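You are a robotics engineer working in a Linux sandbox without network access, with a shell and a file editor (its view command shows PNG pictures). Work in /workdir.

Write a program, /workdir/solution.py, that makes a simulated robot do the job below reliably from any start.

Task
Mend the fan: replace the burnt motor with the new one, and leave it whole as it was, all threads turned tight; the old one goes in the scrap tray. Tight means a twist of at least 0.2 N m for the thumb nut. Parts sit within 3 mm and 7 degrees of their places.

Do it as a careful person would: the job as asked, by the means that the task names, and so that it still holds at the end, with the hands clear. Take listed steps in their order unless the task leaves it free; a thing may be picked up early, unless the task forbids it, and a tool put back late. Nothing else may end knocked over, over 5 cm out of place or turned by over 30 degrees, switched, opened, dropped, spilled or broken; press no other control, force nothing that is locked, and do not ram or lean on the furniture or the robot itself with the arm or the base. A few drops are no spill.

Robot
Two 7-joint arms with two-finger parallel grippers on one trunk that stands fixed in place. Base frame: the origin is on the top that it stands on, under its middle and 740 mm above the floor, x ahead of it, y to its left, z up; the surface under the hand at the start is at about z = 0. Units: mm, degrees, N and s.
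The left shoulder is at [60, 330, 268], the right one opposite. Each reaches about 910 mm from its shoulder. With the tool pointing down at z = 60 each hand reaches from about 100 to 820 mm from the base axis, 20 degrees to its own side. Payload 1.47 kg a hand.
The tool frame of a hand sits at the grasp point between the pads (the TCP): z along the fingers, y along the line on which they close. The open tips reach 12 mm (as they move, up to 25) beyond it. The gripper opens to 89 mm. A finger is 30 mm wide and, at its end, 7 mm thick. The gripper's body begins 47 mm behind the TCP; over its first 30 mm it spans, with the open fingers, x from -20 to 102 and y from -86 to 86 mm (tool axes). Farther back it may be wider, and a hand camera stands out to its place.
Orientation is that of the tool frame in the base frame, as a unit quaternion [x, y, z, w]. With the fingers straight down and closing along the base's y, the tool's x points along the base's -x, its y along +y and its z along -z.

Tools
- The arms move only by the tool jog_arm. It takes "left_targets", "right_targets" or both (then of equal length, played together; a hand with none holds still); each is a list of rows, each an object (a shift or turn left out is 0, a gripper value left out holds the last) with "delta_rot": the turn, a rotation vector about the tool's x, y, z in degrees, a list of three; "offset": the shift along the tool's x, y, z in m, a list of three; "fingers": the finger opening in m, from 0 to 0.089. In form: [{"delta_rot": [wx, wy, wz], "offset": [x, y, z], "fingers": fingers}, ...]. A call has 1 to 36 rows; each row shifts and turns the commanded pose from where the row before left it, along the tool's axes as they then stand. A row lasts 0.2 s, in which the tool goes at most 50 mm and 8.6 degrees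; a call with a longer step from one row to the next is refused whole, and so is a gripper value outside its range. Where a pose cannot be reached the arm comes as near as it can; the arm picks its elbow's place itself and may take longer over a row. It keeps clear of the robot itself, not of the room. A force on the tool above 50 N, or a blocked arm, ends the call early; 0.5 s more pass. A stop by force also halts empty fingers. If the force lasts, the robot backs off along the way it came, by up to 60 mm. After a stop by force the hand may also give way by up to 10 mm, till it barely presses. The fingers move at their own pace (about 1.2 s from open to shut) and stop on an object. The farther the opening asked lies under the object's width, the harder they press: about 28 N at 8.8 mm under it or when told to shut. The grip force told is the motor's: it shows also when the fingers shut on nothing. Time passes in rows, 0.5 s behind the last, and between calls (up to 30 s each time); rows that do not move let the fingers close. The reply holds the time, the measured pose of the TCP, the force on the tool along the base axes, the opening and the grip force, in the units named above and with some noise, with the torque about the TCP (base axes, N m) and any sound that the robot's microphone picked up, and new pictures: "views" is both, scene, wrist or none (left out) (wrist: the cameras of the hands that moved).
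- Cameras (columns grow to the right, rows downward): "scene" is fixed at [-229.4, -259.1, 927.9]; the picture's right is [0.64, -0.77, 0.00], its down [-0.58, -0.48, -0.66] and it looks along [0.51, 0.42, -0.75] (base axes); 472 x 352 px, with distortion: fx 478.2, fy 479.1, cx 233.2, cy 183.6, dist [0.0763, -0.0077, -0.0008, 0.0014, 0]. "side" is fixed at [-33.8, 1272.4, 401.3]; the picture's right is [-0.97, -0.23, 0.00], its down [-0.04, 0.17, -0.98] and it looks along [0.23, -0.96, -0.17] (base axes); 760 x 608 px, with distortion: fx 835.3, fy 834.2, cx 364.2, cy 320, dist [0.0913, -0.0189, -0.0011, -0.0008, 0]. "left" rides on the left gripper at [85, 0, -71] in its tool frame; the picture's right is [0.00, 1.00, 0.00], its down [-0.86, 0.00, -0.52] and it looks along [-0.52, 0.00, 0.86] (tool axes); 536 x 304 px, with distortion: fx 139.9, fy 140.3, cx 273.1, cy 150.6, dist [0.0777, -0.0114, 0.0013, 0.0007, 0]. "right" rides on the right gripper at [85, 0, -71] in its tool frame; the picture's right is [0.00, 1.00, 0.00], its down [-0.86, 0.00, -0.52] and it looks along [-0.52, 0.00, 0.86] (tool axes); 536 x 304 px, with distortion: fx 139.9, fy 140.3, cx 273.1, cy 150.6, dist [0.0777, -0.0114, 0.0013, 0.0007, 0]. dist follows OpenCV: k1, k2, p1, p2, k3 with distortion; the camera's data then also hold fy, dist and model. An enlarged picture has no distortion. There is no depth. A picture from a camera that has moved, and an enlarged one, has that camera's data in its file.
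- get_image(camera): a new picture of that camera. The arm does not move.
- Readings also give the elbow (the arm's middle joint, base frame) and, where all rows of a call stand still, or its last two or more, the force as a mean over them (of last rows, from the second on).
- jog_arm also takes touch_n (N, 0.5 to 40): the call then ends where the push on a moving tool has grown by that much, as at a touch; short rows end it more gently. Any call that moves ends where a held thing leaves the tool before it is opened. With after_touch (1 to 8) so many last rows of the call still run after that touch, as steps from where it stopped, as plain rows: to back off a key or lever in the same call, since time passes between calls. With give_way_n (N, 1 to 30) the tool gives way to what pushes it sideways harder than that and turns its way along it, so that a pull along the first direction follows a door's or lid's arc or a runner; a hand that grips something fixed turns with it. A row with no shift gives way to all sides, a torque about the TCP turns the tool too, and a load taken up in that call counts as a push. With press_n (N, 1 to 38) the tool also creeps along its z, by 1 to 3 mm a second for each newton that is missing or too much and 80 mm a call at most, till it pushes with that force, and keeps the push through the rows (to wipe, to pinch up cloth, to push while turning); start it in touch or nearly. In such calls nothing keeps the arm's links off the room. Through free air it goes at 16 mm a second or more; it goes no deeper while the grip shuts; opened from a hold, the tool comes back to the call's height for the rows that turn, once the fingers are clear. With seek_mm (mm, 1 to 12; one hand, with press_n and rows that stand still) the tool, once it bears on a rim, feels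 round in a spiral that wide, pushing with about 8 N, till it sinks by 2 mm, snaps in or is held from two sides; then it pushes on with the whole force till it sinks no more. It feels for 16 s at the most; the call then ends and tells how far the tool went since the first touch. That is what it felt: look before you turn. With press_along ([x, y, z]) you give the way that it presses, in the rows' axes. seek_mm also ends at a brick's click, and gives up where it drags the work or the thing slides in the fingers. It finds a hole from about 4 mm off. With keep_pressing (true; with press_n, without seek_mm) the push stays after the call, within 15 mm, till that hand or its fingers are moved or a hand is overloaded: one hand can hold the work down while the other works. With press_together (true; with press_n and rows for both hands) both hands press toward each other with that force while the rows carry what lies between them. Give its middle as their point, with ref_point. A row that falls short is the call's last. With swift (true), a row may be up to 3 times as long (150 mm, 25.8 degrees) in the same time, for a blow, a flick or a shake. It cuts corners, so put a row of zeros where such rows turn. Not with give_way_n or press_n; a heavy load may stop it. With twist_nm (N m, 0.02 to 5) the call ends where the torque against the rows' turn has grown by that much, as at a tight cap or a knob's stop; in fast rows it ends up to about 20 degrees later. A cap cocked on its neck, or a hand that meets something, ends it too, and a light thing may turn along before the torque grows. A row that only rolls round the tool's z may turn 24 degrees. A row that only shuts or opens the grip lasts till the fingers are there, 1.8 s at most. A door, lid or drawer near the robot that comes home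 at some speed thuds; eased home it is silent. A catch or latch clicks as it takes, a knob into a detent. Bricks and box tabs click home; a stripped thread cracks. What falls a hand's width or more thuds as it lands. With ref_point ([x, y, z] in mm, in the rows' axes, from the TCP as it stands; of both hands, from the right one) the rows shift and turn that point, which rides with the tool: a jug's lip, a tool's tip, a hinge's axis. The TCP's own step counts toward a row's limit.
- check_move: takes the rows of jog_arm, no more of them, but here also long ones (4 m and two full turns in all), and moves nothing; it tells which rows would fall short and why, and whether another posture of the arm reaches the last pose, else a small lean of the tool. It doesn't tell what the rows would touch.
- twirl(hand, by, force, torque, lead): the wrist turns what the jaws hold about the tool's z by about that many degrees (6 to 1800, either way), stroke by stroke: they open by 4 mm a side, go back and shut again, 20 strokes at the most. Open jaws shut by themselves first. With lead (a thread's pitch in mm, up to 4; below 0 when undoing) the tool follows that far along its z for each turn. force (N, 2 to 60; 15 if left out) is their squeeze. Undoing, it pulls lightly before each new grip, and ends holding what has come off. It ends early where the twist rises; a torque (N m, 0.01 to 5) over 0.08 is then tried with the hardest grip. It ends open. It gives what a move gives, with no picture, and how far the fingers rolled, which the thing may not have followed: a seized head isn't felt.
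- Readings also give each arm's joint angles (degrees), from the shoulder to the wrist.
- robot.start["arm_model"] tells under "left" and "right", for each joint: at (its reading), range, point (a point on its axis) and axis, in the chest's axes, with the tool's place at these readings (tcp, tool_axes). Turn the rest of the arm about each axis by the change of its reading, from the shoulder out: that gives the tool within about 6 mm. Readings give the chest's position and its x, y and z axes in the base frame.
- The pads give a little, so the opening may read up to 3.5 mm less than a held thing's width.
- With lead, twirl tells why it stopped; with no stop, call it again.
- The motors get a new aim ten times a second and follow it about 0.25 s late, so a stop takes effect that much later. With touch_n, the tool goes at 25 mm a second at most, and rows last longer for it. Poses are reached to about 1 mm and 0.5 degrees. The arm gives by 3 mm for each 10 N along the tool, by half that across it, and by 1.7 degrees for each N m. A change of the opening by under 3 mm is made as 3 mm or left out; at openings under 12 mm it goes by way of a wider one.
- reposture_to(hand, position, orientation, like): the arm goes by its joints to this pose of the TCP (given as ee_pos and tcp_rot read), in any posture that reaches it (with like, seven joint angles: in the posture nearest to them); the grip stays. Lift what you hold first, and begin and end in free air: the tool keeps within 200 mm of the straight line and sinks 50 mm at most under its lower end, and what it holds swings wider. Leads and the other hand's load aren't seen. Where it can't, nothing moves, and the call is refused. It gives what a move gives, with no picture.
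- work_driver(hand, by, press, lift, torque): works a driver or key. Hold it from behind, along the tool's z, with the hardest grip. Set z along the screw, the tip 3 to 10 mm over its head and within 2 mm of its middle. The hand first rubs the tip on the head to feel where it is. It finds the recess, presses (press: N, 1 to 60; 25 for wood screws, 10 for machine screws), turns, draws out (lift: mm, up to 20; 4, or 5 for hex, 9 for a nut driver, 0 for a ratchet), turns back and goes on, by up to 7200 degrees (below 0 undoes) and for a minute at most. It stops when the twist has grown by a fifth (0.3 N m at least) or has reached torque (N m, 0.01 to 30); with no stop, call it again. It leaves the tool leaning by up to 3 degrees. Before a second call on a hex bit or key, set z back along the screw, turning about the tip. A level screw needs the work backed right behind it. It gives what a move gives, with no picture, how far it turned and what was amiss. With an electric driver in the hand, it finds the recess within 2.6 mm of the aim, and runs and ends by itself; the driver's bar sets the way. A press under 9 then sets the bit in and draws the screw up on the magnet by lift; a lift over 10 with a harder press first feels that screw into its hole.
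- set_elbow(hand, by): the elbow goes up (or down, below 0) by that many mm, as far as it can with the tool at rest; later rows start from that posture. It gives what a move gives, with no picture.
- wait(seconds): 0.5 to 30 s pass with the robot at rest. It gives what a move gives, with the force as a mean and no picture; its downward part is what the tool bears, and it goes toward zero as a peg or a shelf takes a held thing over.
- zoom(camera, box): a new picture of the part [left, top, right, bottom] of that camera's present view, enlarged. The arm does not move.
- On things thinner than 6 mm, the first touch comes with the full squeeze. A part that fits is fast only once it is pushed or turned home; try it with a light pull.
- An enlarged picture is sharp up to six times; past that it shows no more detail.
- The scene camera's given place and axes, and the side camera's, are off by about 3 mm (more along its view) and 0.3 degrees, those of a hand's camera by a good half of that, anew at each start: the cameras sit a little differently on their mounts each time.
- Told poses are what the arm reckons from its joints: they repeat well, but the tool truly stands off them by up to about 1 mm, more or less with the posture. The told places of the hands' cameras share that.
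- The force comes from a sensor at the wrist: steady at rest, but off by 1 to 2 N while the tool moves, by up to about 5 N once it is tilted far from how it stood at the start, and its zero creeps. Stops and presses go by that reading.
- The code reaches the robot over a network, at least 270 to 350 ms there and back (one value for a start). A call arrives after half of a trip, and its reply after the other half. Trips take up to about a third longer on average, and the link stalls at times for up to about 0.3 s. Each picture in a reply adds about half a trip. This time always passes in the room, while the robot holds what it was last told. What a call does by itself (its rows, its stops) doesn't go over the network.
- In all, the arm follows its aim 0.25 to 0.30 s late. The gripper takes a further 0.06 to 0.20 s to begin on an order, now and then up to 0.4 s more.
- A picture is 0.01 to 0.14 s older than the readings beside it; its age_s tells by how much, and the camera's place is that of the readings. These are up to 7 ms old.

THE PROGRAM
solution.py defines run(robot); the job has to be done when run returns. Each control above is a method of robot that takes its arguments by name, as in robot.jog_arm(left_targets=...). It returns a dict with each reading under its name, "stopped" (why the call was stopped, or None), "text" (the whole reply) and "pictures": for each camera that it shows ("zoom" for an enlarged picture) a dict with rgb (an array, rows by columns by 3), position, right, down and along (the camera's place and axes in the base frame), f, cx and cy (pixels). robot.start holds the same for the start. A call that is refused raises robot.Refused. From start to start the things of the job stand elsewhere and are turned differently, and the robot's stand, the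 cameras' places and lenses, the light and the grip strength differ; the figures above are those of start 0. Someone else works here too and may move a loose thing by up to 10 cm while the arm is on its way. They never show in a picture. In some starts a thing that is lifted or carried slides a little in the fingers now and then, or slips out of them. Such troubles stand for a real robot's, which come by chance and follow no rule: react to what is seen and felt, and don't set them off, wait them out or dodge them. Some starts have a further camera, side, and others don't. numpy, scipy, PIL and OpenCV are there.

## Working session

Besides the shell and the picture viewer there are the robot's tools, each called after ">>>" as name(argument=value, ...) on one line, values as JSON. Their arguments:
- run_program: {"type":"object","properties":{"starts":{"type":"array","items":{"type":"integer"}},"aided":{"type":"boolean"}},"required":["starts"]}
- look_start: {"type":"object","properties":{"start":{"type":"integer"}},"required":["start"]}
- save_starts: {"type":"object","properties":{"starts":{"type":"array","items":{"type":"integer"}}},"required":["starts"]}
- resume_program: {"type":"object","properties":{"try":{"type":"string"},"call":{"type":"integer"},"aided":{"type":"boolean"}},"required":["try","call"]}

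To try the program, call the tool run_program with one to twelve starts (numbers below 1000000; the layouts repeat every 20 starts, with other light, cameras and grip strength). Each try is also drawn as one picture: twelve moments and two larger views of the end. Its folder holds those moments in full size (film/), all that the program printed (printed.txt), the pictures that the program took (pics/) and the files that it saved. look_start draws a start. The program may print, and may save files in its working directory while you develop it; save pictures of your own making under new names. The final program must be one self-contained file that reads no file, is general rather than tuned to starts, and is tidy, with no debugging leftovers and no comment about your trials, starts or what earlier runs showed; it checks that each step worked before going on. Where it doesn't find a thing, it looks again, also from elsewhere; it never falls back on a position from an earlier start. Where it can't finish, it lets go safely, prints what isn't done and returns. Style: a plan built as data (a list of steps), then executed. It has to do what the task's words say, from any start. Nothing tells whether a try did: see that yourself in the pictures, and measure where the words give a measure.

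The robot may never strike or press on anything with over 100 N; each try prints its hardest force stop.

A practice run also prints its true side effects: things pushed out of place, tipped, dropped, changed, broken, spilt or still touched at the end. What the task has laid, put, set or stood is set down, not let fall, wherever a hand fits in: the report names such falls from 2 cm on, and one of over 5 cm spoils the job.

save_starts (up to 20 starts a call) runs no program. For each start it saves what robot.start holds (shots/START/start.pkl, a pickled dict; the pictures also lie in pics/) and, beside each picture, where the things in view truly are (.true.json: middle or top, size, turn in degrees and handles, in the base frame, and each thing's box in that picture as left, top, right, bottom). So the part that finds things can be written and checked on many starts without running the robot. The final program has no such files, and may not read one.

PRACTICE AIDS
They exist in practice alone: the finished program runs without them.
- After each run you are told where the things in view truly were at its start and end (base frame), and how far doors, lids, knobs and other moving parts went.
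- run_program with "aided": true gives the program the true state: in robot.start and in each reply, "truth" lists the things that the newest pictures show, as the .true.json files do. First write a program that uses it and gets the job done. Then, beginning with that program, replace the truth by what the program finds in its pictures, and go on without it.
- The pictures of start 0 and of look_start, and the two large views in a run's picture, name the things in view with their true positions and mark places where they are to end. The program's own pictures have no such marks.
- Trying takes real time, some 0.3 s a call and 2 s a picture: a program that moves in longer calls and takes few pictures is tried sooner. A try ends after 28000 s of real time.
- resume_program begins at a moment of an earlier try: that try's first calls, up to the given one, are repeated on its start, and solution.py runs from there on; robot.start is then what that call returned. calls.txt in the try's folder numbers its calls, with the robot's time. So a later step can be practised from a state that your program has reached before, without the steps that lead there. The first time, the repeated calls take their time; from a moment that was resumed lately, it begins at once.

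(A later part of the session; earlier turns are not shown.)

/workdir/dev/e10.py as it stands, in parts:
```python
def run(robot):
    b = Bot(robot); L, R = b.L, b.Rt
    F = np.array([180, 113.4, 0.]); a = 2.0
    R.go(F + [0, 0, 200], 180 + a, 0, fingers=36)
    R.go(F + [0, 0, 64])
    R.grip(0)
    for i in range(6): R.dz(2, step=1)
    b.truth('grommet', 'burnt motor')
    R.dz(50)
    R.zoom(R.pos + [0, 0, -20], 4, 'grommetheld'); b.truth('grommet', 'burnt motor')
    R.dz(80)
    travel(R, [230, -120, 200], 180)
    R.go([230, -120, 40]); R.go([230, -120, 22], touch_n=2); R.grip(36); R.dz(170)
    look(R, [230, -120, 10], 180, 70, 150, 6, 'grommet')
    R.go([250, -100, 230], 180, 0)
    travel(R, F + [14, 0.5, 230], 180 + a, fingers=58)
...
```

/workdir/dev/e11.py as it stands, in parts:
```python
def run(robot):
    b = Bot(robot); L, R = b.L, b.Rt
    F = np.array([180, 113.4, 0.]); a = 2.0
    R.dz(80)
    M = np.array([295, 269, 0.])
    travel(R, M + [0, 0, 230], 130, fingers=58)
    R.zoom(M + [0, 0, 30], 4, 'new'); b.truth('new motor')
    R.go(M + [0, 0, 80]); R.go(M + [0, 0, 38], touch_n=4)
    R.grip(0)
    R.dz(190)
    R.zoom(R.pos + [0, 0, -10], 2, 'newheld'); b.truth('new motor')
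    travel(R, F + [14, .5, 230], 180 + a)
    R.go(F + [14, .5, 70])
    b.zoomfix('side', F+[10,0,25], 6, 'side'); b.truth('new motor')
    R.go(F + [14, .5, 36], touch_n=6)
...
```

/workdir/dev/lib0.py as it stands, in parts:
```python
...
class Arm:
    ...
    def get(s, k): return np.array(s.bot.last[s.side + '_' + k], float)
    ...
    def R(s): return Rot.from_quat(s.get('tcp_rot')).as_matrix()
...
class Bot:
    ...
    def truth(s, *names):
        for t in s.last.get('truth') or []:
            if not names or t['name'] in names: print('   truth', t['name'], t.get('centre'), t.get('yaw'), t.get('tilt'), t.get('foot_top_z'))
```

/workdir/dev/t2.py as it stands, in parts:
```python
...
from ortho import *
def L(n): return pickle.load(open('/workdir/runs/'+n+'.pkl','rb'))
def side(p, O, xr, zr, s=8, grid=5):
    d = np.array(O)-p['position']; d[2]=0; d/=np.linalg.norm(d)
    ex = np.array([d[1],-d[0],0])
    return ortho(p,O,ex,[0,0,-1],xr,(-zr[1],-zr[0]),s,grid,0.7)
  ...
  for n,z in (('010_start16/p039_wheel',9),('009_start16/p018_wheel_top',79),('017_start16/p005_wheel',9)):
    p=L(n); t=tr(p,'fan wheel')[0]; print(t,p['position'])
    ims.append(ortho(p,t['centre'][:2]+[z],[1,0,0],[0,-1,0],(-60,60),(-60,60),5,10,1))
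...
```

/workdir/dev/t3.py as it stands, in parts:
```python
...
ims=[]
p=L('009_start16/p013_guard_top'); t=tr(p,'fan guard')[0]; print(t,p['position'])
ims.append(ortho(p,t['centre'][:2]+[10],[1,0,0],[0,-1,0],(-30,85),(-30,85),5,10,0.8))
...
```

View /workdir/pics/m.png

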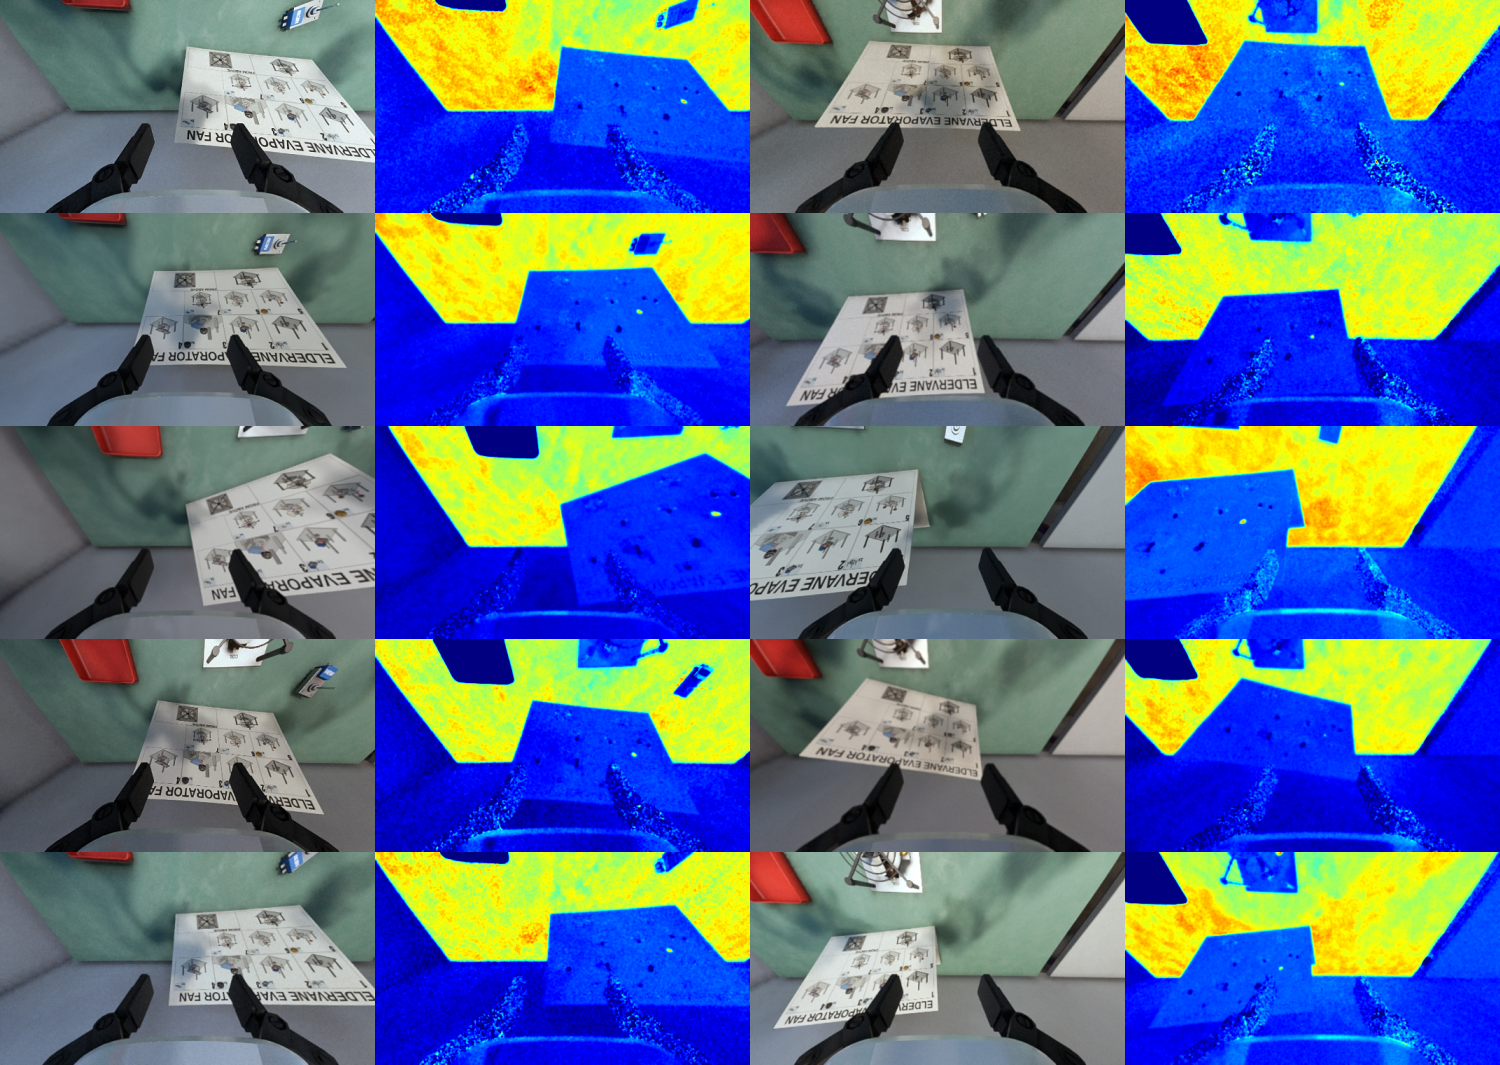

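```bash
mkdir -p /workdir/src; cd /workdir/src; cat > a_geometry.py <<'EOF'
"""Mend the fan: take it apart, swap the burnt motor for the new one and build it up again.

Everything is found with the hand cameras, by matching simple solid models of the parts to the
pictures.  Lengths are in mm, angles in degrees and forces in N; poses are in the base frame
unless said otherwise.  The job itself is the list PLAN at the end of this file.
"""
from dataclasses import dataclass
from functools import lru_cache
from itertools import product

import cv2
import numpy as np
from scipy.ndimage import distance_transform_edt, maximum_filter1d
from scipy.spatial.transform import Rotation


# ------------------------------------------------------------------------------------ geometry

def wrap(angle, period=360.0):
    return (angle + period / 2) % period - period / 2


def unit(vectors):
    return vectors / np.maximum(np.linalg.norm(vectors, axis=-1, keepdims=True), 1e-9)


def ramp(value, low, high):
    return np.clip((value - low) / (high - low), 0, 1)


def spin(*rotation_vector):
    return Rotation.from_rotvec(rotation_vector, degrees=True).as_matrix()


class Pose:
    """A place t and a turn R.  Multiplying chains two poses; calling one moves points."""

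    def __init__(self, t=(0, 0, 0), R=np.eye(3)):
        self.t, self.R = np.array(t, float), R

    def __mul__(self, other):
        return Pose(self(other.t), self.R @ other.R)

    def __call__(self, points):
        return np.asarray(points, float) @ self.R.T + self.t

    @property
    def inverse(self):
        return Pose(-self.t @ self.R, self.R.T)

    @property
    def yaw(self):
        return np.degrees(np.arctan2(self.R[1, 0] - self.R[0, 1], self.R[0, 0] + self.R[1, 1]))

    @property
    def lean(self):
        return np.degrees(np.arccos(np.clip(self.R[2, 2], -1, 1)))

    def shifted(self, shift):
        return Pose(self.t + shift, self.R)

    def raised(self, height):
        return self.shifted([0, 0, height])

    def at_height(self, z):
        return self.raised(z - self.t[2])

    def turn_to(self, other):
        """The rotation vector, in this pose's own axes, that turns it like the other."""
        return Rotation.from_matrix(self.R.T @ other.R).as_rotvec(degrees=True)

    def towards(self, other, share):
        return Pose(self.t + share * (other.t - self.t), self.R @ spin(*share * self.turn_to(other)))


def upright(x=0.0, y=0.0, z=0.0, yaw=0.0):
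    return Pose([x, y, z], spin(0, 0, yaw))


def hand_down(point, yaw, tilt=0.0):
    """A tool pose with the fingers down and the camera on the side that yaw points to.

    A positive tilt leans the hand away from the camera's side, so that the camera rises.
    """
    return Pose(point, spin(0, 0, yaw) @ np.diag([1.0, -1, -1]) @ spin(0, tilt, 0))


def circle(radius, z, x=0.0, y=0.0, count=24):
    angles = np.linspace(0, 2 * np.pi, count + 1)
    return np.stack([x + radius * np.cos(angles), y + radius * np.sin(angles), z + 0 * angles], 1)


def rectangle(x0, x1, y0, y1, z):
    return np.array([[x0, y0, z], [x1, y0, z], [x1, y1, z], [x0, y1, z], [x0, y0, z]], float)


def along(line, spacing):
    """Evenly spread points on a line of corners, and the line's direction at each."""
    line = np.asarray(line, float)
    steps = np.diff(line, axis=0)
    run = np.r_[0, np.cumsum(np.linalg.norm(steps, axis=1))]
    count = int(run[-1] / spacing + 0.77)
    at = (np.arange(count) + 0.5) * run[-1] / max(count, 1)
    piece = np.searchsorted(run, at) - 1
    directions = unit(steps[piece])
    return line[piece] + directions * (at - run[piece])[:, None], directions


def dots(line, spacing):
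    return along(line, spacing)[0]


def around(points, count):
    """The points repeated count times round the z axis."""
    return [upright(yaw=360 * k / count)(points) for k in range(count)]


class Shape:
    """A body made of upright cylinders (x, y, radius, z0, z1) and boxes (x0, x1, y0, y1, z0, z1).

    Further edges come as lines of corners, and thin rods as (line, radius).  Colours names
    points at which a picture should show a colour.  The body looks the same again after a
    turn by period about its z axis.
    """

    def __init__(self, cylinders=(), boxes=(), lines=(), rods=(), colours=None, period=360, spacing=3.0):
        self.cylinders = np.array(cylinders, float).reshape(-1, 5)
        self.boxes = np.array(boxes, float).reshape(-1, 3, 2)
        self.colours = {name: np.vstack(points) for name, points in (colours or {}).items()}
        self.period = period
        lines, rods = list(lines), list(rods)
        for x, y, radius, z0, z1 in cylinders:
            lines += [circle(radius, z, x, y, 60) for z in (z0, z1)]
            rods.append(([[x, y, z0], [x, y, z1]], radius))
        for x0, x1, y0, y1, z0, z1 in boxes:
            lines += [rectangle(x0, x1, y0, y1, z) for z in (z0, z1)]
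            lines += [[[x, y, z0], [x, y, z1]] for x in (x0, x1) for y in (y0, y1)]
        edges = [(line, 0) for line in lines] + [(line, side * radius) for line, radius in rods for side in (-1, 1)]
        samples = [(*along(line, spacing), offset) for line, offset in edges]
        self.points = np.vstack([points for points, _, _ in samples])
        self.tangents = np.vstack([tangents for _, tangents, _ in samples])
        self.offsets = np.hstack([np.full(len(points), offset) for points, _, offset in samples])
        self.low, self.high = self.points.min(0), self.points.max(0)
        self.middle = (self.low + self.high) / 2
        self.size = np.linalg.norm(self.points - self.middle, axis=1).max()
        self.radius = np.linalg.norm(self.points[:, :2], axis=1).max()

    def outline(self, eye):
        """The edge points as they lie when seen from eye."""
        return self.points + self.offsets[:, None] * unit(np.cross(self.tangents, eye - self.points))

    def hides(self, points, eye, skin=0.25):
        """Which points cannot be seen from eye, because the body is in the way."""
        start, ray = points[:, None], (eye - points)[:, None] + 1e-7
        ends = (self.boxes + [skin, -skin] - start[..., None]) / ray[..., None]
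        boxed = np.maximum(ends.min(-1).max(-1), 0) < np.minimum(ends.max(-1).min(-1), 1)
        ends = (self.cylinders[:, 3:] + [skin, -skin] - start[..., 2:]) / ray[..., 2:]
        off, flat = start[..., :2] - self.cylinders[:, :2], ray[..., :2]
        speed = (flat ** 2).sum(-1)
        nearest = -(off * flat).sum(-1) / speed
        half = np.sqrt(np.maximum(0, nearest ** 2 - ((off ** 2).sum(-1) - (self.cylinders[:, 2] - skin) ** 2) / speed))
        enter = np.maximum(np.maximum(nearest - half, ends.min(-1)), 0)
        leave = np.minimum(np.minimum(nearest + half, ends.max(-1)), 1)
        return boxed.any(1) | (enter < leave).any(1)

    def distance(self, points):
        """How near the nearest of the points comes to the body."""
        at = points[:, None]
        outside = np.maximum(0, np.maximum(self.boxes[..., 0] - at, at - self.boxes[..., 1]))
        across = np.linalg.norm(at[..., :2] - self.cylinders[:, :2], axis=-1) - self.cylinders[:, 2]
        beyond = np.maximum(self.cylinders[:, 3] - at[..., 2], at[..., 2] - self.cylinders[:, 4])
        return min(np.linalg.norm(outside, axis=-1).min(initial=np.inf),
                   np.hypot(np.maximum(across, 0), np.maximum(beyond, 0)).min(initial=np.inf))
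EOF
cat > c_vision.py <<'EOF'


# -------------------------------------------------------------------------------------- vision

class View:
    """A picture with its camera.  Mount corrects the camera's told place (mm) and turn (degrees)."""

    def __init__(self, picture, mount=np.zeros(6), fingers=()):
        self.told = Pose(picture["position"], np.array([picture[k] for k in ("right", "down", "along")], float).T)
        self.focal = np.array([picture["f"], picture.get("fy") or picture["f"]])
        self.centre = np.array([picture["cx"], picture["cy"]])
        self.distortion = picture.get("dist")
        self.rgb = np.asarray(picture["rgb"], np.float32)
        self.fingers = list(fingers)
        self.remount(mount)
        smooth = cv2.GaussianBlur(np.sqrt(self.rgb + 6), (0, 0), 0.9)
        self.slopes = [cv2.Sobel(smooth, -1, 1, 0) / 8, cv2.Sobel(smooth, -1, 0, 1) / 8]
        self.grain = max(0.04, float(np.median(np.linalg.norm(self.slopes[0], axis=2))))

    def remount(self, mount):
        self.camera = self.told * Pose(mount[:3], spin(*mount[3:]))
        self.eye = self.camera.t

    def project(self, points):
        local = self.camera.inverse(points)
        depth = np.maximum(local[..., 2], 1.0)
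        x, y = local[..., 0] / depth, local[..., 1] / depth
        if self.distortion is not None:
            k1, k2, p1, p2 = self.distortion[:4]
            r2 = np.minimum(x * x + y * y, 5.0)
            gain = 1 + k1 * r2 + k2 * r2 * r2
            x, y = (x * gain + 2 * p1 * x * y + p2 * (r2 + 2 * x * x),
                    y * gain + 2 * p2 * x * y + p1 * (r2 + 2 * y * y))
        return np.stack([x, y], -1) * self.focal + self.centre

    def shows(self, pixels):
        return ((pixels > 2) & (pixels < np.array(self.rgb.shape[1::-1]) - 3)).all(-1)

    @staticmethod
    def sample(image, pixels, outside=0.0):
        return cv2.remap(image, pixels.astype(np.float32), None, cv2.INTER_LINEAR, borderValue=outside)

    @lru_cache(maxsize=12)
    def colour(self, name):
        """How surely each pixel has the named colour, from 0 to 1; shadows hardly change it."""
        r, g, b = np.log(cv2.GaussianBlur(self.rgb, (0, 0), 0.8) + 8).transpose(2, 0, 1)
        mat = ramp(2 * g - r - b, 0.13, 0.25) * ramp(g - r, 0.0, 0.08)
        if name == "dark":
            return (1 - mat) * ramp(np.percentile(g, 70) - g, 0.5, 0.9).astype(np.float32)
        return {"mat": mat,
                "blue": ramp(b - r, 0.55, 0.85) * ramp(b - g, 0.15, 0.35),
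                "red": ramp(r - g, 0.6, 1.0),
                "brass": ramp(np.minimum(r, g) - b, 0.2, 0.45) * ramp(g - r, -0.6, -0.4)}[name]

    def edges(self, shape, pose, others=()):
        """The visible edge points of a shape, their pixels, their normals in the picture, and
        by how many pixels each edge moves along its normal for a mm along each base axis."""
        points, tangents = pose(shape.outline(pose.inverse(self.eye))), shape.tangents @ pose.R.T
        pixels = self.project(points)
        seen = self.shows(pixels)
        for body, place in [(shape, pose), *others, *self.fingers]:
            seen[seen] = ~body.hides(place.inverse(points[seen]), place.inverse(self.eye))
        points, pixels = points[seen], pixels[seen]
        normals = unit(self.project(points + 0.1 * tangents[seen]) - pixels)[:, ::-1] * [1, -1]
        gains = [((self.project(points + 0.1 * axis) - pixels) * normals).sum(1) * 10 for axis in np.eye(3)]
        return points, pixels, normals, np.stack(gains, 1)

    def profiles(self, pixels, normals, reach):
        """The strength, from 0 to 1, of edges with these normals, up to reach pixels to each side."""
        if not len(pixels):
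            return np.zeros((0, 2 * reach + 1))
        track = pixels[:, None] + np.arange(-reach, reach + 1)[:, None] * normals[:, None]
        by_x, by_y = (self.sample(slope, track) for slope in self.slopes)
        nx, ny = normals[:, 0, None, None], normals[:, 1, None, None]
        strength = np.linalg.norm(by_x * nx + by_y * ny, axis=2) - 0.5 * np.linalg.norm(by_y * nx - by_x * ny, axis=2)
        strength = np.maximum(0, strength - self.grain)
        return strength / (strength + 0.25 + 2 * self.grain)

    def nearest_edges(self, pixels, normals, reach=4):
        """How far along its normal the likeliest edge lies from each pixel, and its weight."""
        profiles = self.profiles(pixels, normals, reach + 1)
        before, here, after = profiles[:, :-2], profiles[:, 1:-1], profiles[:, 2:]
        offsets = np.arange(-reach, reach + 1) + (after - before) / np.maximum(4 * here - 2 * (before + after), 1e-6)
        weights = np.where((here > before) & (here >= after), here ** 2 / (1 + (offsets / (reach / 3)) ** 2) ** 2, 0)
        best = np.arange(len(pixels)), weights.argmax(1)
        return np.clip(offsets[best], -reach, reach), weights[best]


def moved(pose, change, pivot):
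    """The pose shifted by change[:3] and turned about pivot by change[3:], both in base axes."""
    turn = spin(*change[3:])
    return Pose(pivot + change[:3] + turn @ (pose.t - pivot), turn @ pose.R)


def leverage(points, gains, pivot):
    """Pixels of edge movement for each mm of shift and each degree of turn about pivot."""
    return np.hstack([gains, np.radians(np.cross(points - pivot, gains))])


def fit(view, shape, guess, play, others=(), axes=np.eye(3)):
    """Lay a shape on the picture's edges.  Play is how far it may shift along and turn about the
    given axes from the guess.  Returns its pose and how well the edges agree, from 0 to 1."""
    pose, pivot = guess, guess(shape.middle)
    scale = np.kron(np.eye(2), axes) * play
    trials = np.random.default_rng(0).uniform(-1, 1, (2500, 6))
    trials[0] = state = np.zeros(6)
    for spread in (1, 0.5, 0.2):
        points, pixels, normals, gains = view.edges(shape, pose, others)
        if len(points) < 12:
            return guess, 0.0
        shifts = spread * trials @ (leverage(points, gains, pivot) @ scale).T
        reach = int(min(np.abs(shifts).max(), 90)) + 1
        profiles = maximum_filter1d(view.profiles(pixels, normals, reach), 1 + 2 * int(shifts.std() / 6), axis=1)
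        hits = profiles[np.arange(len(points)), np.clip(np.rint(shifts).astype(int), -reach, reach) + reach]
        scores = hits.mean(1) * (1 - 0.04 * ((state + spread * trials) ** 2)[:, np.nonzero(play)[0]].mean(1))
        state = state + spread * trials[scores.argmax()]
        pose = moved(guess, scale @ state, pivot)
    for reach in (6, 5, 4, 4, 3, 3):
        points, pixels, normals, gains = view.edges(shape, pose, others)
        offsets, weights = view.nearest_edges(pixels, normals, reach)
        rows = leverage(points, gains, pivot) @ scale
        weighted = rows.T * weights * 60 / max(len(points), 60)
        state = state + np.linalg.solve(weighted @ rows + np.eye(6), weighted @ offsets - state)
        pose = moved(guess, scale @ state, pivot)
    return pose, agreement(view, shape, pose, others)


def agreement(view, shape, pose, others=()):
    """The share of a shape's visible edges that the picture has in the same place."""
    _, pixels, normals, _ = view.edges(shape, pose, others)
    return float(np.sum(ramp(view.nearest_edges(pixels, normals)[1], 0.02, 0.1)) / max(len(pixels), 20))


def calibrate(views, shape, pose):
    """Work out a hand camera's mount from views of one thing that stands on the table.
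    Returns the mount and the thing's pose."""
    doubt = np.array([2, 2, 2, 0.2, 0.2, 0.2, 50, 50, 0.3, 0.05, 0.05, 20])
    starts = [fit(view, shape, pose, [5, 5, 0, 0, 0, 2])[0] for view in views]
    state = np.zeros(12)
    for round_ in range(10):
        normal, pull = np.eye(12), -state
        place = moved(pose, (doubt * state)[6:], pose.t)
        for view, start in zip(views, starts):
            matched = start if round_ == 0 else place
            points, pixels, normals, gains = view.edges(shape, matched)
            offsets, weights = view.nearest_edges(pixels, normals)
            offsets = offsets + ((points - place(matched.inverse(points))) * gains).sum(1)
            by_camera = -leverage(points, gains, view.eye) @ np.kron(np.eye(2), view.camera.R)
            rows = np.hstack([by_camera, leverage(points, gains, pose.t)]) * doubt
            weighted = rows.T * weights * 100 / max(len(points), 100)
            normal, pull = normal + weighted @ rows, pull + weighted @ offsets
        state = state + np.linalg.solve(normal, pull)
        for view in views:
            view.remount((doubt * state)[:6])
    return (doubt * state)[:6], moved(pose, (doubt * state)[6:], pose.t)


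class Chart:
    """The colours that some views show, laid out on a grid over the table at any height."""

    def __init__(self, views, low, high, cell):
        self.views, self.low, self.cell, self.layers = views, np.array(low, float), cell, {}
        axes = [np.arange(a, b, cell) for a, b in zip(low, high)]
        self.grid = np.stack(np.meshgrid(*axes, indexing="ij"), -1)

    def layer(self, name, z):
        """Bare mat counts where any view shows it; 'solid' is the opposite.  Unseen cells are 0."""
        if (name, z) not in self.layers:
            points = np.dstack([self.grid, np.full(self.grid.shape[:2], z)])
            colour = "mat" if name == "solid" else name
            found = np.max([v.sample(v.colour(colour), v.project(points), -1.0) for v in self.views], 0)
            self.layers[name, z] = np.where(found < 0, 0, 1 - found if name == "solid" else found)
        return self.layers[name, z]

    def search(self, shape, z=0.0, count=3):
        """The likeliest poses of a shape that stands upright at height z, as (score, pose)."""
        margin = int(max(np.abs(p[:, :2]).max() for p in shape.colours.values()) * 1.5 / self.cell) + 1
        rows, columns = self.grid.shape[:2]
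        padded = {(name, h): np.pad(self.layer(name, z + h), margin)
                  for name, points in shape.colours.items() for h in set(points[:, 2])}
        best, best_yaw = np.zeros((2, rows, columns))
        for yaw in np.arange(0, shape.period, max(3.0, np.degrees(1.5 * self.cell / shape.radius))):
            score = 1.0
            for name, points in shape.colours.items():
                cells = margin + np.rint(upright(yaw=yaw)(points)[:, :2] / self.cell).astype(int)
                score = score * sum(padded[name, h][i:i + rows, j:j + columns]
                                    for (i, j), h in zip(cells, points[:, 2])) / len(points)
            best_yaw[score > best] = yaw
            best = np.maximum(best, score)
        best, found = cv2.GaussianBlur(best, (0, 0), 1.0), []
        for _ in range(count):
            cell = np.unravel_index(best.argmax(), best.shape)
            found.append((float(best[cell]), upright(*self.grid[cell], z, best_yaw[cell])))
            best[np.linalg.norm(self.grid - self.grid[cell], axis=2) < shape.radius] = 0
        return found
EOF
cd ../dev; cat > dims.py <<'EOF'
exec(open('/workdir/src/a_geometry.py').read()); exec(open('/workdir/src/c_vision.py').read())
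import pickle, sys
np.set_printoptions(precision=2, suppress=True, linewidth=200)
def L(n): return pickle.load(open('/workdir/runs/'+n+'.pkl','rb'))
def overlay(view, bodies, k=2, crop=True):
    im = cv2.resize((255*(view.rgb/255)**.7).astype(np.uint8), None, fx=k, fy=k, interpolation=cv2.INTER_CUBIC)
    allp=[]
    for i,(sh,po) in enumerate(bodies):
        _,px,n,_ = view.edges(sh,po,[b for j,b in enumerate(bodies) if j!=i])
        o,w = view.nearest_edges(px,n)
        for p,ww in zip(px,w):
            cv2.circle(im,tuple(np.rint(((p+.5)*k-.5)*8).astype(int).tolist()),8,(0,255,0) if ww>.06 else (255,0,0),-1,cv2.LINE_AA,3)
        allp.append(px)
    if crop and len(np.vstack(allp)):
        a=np.vstack(allp); lo=np.maximum(0,(a.min(0)-12)*k).astype(int); hi=((a.max(0)+12)*k).astype(int)
        im=im[lo[1]:hi[1],lo[0]:hi[0]]
    return im
def tile(ims,cols=3,size=(520,420),name='/workdir/pics/m.png',labels=None):
    W,H=size; rows=(len(ims)+cols-1)//cols
    M=np.zeros((H*rows,W*min(cols,len(ims)),3),np.uint8)
    for k,i in enumerate(ims):
        s=min(W/i.shape[1],H/i.shape[0]); i=cv2.resize(i,(int(i.shape[1]*s),int(i.shape[0]*s)),interpolation=cv2.INTER_AREA if s<1 else cv2.INTER_CUBIC)
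        M[(k//cols)*H:(k//cols)*H+i.shape[0],(k%cols)*W:(k%cols)*W+i.shape[1]]=i
        if labels: cv2.putText(M,labels[k],((k%cols)*W+3,(k//cols)*H+14),0,.45,(255,255,0),1,cv2.LINE_AA)
    cv2.imwrite(name,M[:,:,::-1])
def fitdims(make, dims, items, doubt=1.0, rounds=8, free=(3,3,.3,.1,.1,3)):
    """items: [(view, pose, others)]"""
    names=list(dims); d=np.array([dims[n] for n in names],float); d0=d.copy()
    sh=make(**dims)
    poses=[fit(v,sh,p,[5,5,0,0,0,4],o)[0] for v,p,o in items]
    nd=len(d); st=np.zeros((len(items),6)); free=np.array(free)
    for r in range(rounds):
        sh=make(**dict(zip(names,d))); shs=[make(**dict(zip(names,d+1e-4*e))) for e in np.eye(nd)]
        N=np.zeros((nd+6*len(items),)*2); b=np.zeros(len(N))
        N[:nd,:nd]+=np.eye(nd)/doubt**2; b[:nd]-=(d-d0)/doubt**2
        for i,(v,_,o) in enumerate(items):
            po=poses[i]; e=po.inverse(v.eye)
            pts,px,nr,g=v.edges(sh,po,o); off,w=v.nearest_edges(px,nr,6 if r<4 else 4)
            base=sh.outline(e); idx=np.array([np.argmin(np.linalg.norm(base-q,axis=1)) for q in po.inverse(pts)])
            Jd=np.stack([(((s.outline(e)[idx]-base[idx])@po.R.T)*g).sum(1)/1e-4 if len(s.points)==len(sh.points) else 0*off for s in shs],1)
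            J=np.zeros((len(pts),len(N))); J[:,:nd]=Jd; sl=slice(nd+6*i,nd+6*i+6); J[:,sl]=leverage(pts,g,po.t)
            N+=(J.T*w)@J; b+=(J.T*w)@off
            N[sl,sl]+=np.diag(1/free**2); b[sl]-=st[i]/free**2
        x=np.linalg.solve(N,b); d+=x[:nd]
        for i in range(len(items)):
            c=x[nd+6*i:nd+6*i+6]; st[i]+=c; poses[i]=moved(poses[i],c,poses[i].t)
    sd=np.sqrt(np.diag(np.linalg.inv(N)))[:nd]
    print(', '.join(f'{n}={x:.2f}(±{s:.2f})' for n,x,s in zip(names,d,sd)))
    sh=make(**dict(zip(names,d)))
    for (v,p,o),po in zip(items,poses): print('  ',po.t-p.t,round(wrap(po.yaw-p.yaw),2),round(agreement(v,sh,po,o),2))
    return sh,poses
def truth_pose(p,name,k=0):
    t=[t for t in p['truth'] if t['name']==name][k]
    po=upright(*t['centre'][:2],t['foot_top_z'][0],t['yaw']+90)
    off={'new motor':(-14,0,0),'burnt motor':(-14,0,0),'fan wheel':(-0.6,1.2,0)}.get(name,(0,0,0))
    return po*Pose(off)
EOF
cat > d1.py <<'EOF'
from dims import *
def frame(w=85,h=6,rp=5.5,zs=98,zp=106,rg=3,rs=3,zt=65,zo=49,ro=5.5,rr=12,zr=12):
    return Shape([c for x in (-70,70) for y in (-70,70) for c in ((x,y,rp,h,zs),(x,y,rg,zs,zp))]+[c for y in (-54,54) for c in ((0,y,ro,h,zo),(0,y,rs,zo,zt))]+[(0,0,rr,h,zr)],[(-w,w,-w,w,0,h)],spacing=4)
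def guard(rc=7.5,zc=14,rk=16,zk=27,zr=12,wr=1.1,ws=2,z0=10,r1=28,r2=41,r3=54,r4=67):
    return Shape([(x,y,rc,0,zc) for x in (-70,70) for y in (-70,70)]+[(0,0,rk,z0,zk)],rods=[(circle(r,zr,count=60),wr) for r in (r1,r2,r3,r4)]+[(l,ws) for l in around([[12,12,zr],[64,64,zr]],4)],spacing=4)
def motor(x0=-20.5,x1=41,w=22.5,z0=6,z1=21,c0=24,c1=46,cw=16,cz=33,r1=11,b1=28,r2=7,b2=37,rs=2):
    return Shape([(0,0,r1,z1,b1),(0,0,r2,b1,b2),(0,0,rs,b2,82)],[(x0,x1,-w,w,z0,z1),(c0,c1,-cw,cw,0,cz)],spacing=2.5)
items=[]
for n in ('014_start16/p046_seat','014_start16/p023_burnt','015_start16/p019_newin','015_start16/p033_gin','013_start16/p025_top','017_start16/p023_win','015_start16/p048_bin'):
    p=L(n); v=View(p); po=upright(180.3,113.4,0,2)
    items.append((v,po,[] if 'seat' in n else [(motor(),po.raised(6))]))
sh,ps=fitdims(frame,dict(w=85,h=6,rp=5.5,zs=98,zp=106,rg=3,rs=3,zt=65,zo=49,ro=5.5,rr=12,zr=12),items)
ims=[overlay(v,[(sh,p)]+o) for (v,_,o),p in zip(items,ps)][:3]
items=[]
for n in ('009_start16/p013_guard_top','009_start16/p015_guard_45','017_start16/p026_guard','017_start16/p044_gin','003_start19/p032_fanz0','003_start19/p041_fanz-135'):
    p=L(n); items.append((View(p),truth_pose(p,'fan guard') if p['truth'] else upright(180,-40,98),[]))
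sh,ps=fitdims(guard,dict(rc=7.5,zc=14,rk=16,zk=27,zr=12,wr=1.1,ws=2,z0=10,r1=28,r2=41,r3=54,r4=67),items)
ims+=[overlay(v,[(sh,p)]+o) for (v,_,o),p in zip(items,ps)][1:4]
items=[]
for n,m in (('015_start16/p004_new','new motor'),('015_start16/p019_newin','new motor'),('014_start16/p050_sidenew','new motor'),('014_start16/p023_burnt','burnt motor'),('014_start16/p034_motorheld','burnt motor'),('015_start16/p009_newheld','new motor')):
    p=L(n)
    try: items.append((View(p),truth_pose(p,m),[]))
    except Exception as e: print(n,e)
sh,ps=fitdims(motor,dict(x0=-20.5,x1=41,w=22.5,z0=6,z1=21,c0=24,c1=46,cw=16,cz=33,r1=11,b1=28,r2=7,b2=37,rs=2),items,doubt=2,free=(3,3,1.5,.1,.1,3))
ims+=[overlay(v,[(sh,p)]+o) for (v,_,o),p in zip(items,ps)]
tile(ims)
EOF
time python3 d1.py
```

```text
w=83.74(±0.08), h=5.35(±0.24), rp=5.29(±0.02), zs=98.15(±0.22), zp=105.17(±0.30), rg=2.99(±0.05), rs=2.96(±0.04), zt=65.49(±0.34), zo=49.34(±0.28), ro=5.82(±0.04), rr=13.02(±0.11), zr=11.92(±0.66)
   [0.2  0.61 0.55] -0.34 0.89
   [ 0.56  0.6  -0.05] -0.29 0.93
   [ 0.76  1.06 -0.1 ] -0.32 0.92
   [ 0.81  1.19 -0.11] -0.31 0.93
   [0.54 0.77 0.06] -0.27 0.94
   [ 0.67 -1.84 -0.09] -0.2 0.72
   [-0.1  -1.35 -0.32] -0.3 0.8
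rc=7.41(±0.05), zc=12.13(±0.18), rk=15.92(±0.07), zk=24.85(±0.24), zr=10.71(±0.12), wr=1.37(±0.01), ws=2.53(±0.03), z0=9.10(±0.44), r1=27.98(±0.04), r2=40.99(±0.00), r3=53.96(±0.00), r4=66.95(±0.00)
   [ 1.33  0.1  -0.08] -0.07 0.85
   [ 1.28 -0.44 -0.93] -0.11 0.88
   [ 1.88 -0.03 -0.19] -0.04 0.84
   [ 0.29 -1.06 -0.17] -0.35 0.91
   [-1.21 -2.03  1.02] 0.16 0.88
   [ 1.32 -0.03  0.46] 0.06 0.88
x0=-21.11(±0.09), x1=41.99(±0.18), w=22.99(±0.06), z0=7.62(±0.16), z1=22.40(±0.14), c0=24.21(±0.11), c1=46.88(±0.16), cw=16.03(±0.06), cz=33.34(±0.17), r1=10.91(±0.04), b1=28.73(±0.16), r2=6.99(±0.04), b2=36.90(±0.23), rs=1.96(±0.03)
   [-0.07  0.28 -2.11] 0.78 0.85
   [-0.63  0.7  -1.86] -0.56 0.84
   [-4.09  2.08  0.15] 2.16 0.62
   [0.1  1.13 2.16] -0.0 0.86
   [0.22 0.98 2.33] -0.26 0.76
   [ 0.77 -0.34 -0.62] 0.13 0.64
real	0m5.353s
user	0m9.204s
sys	0m0.302s
```

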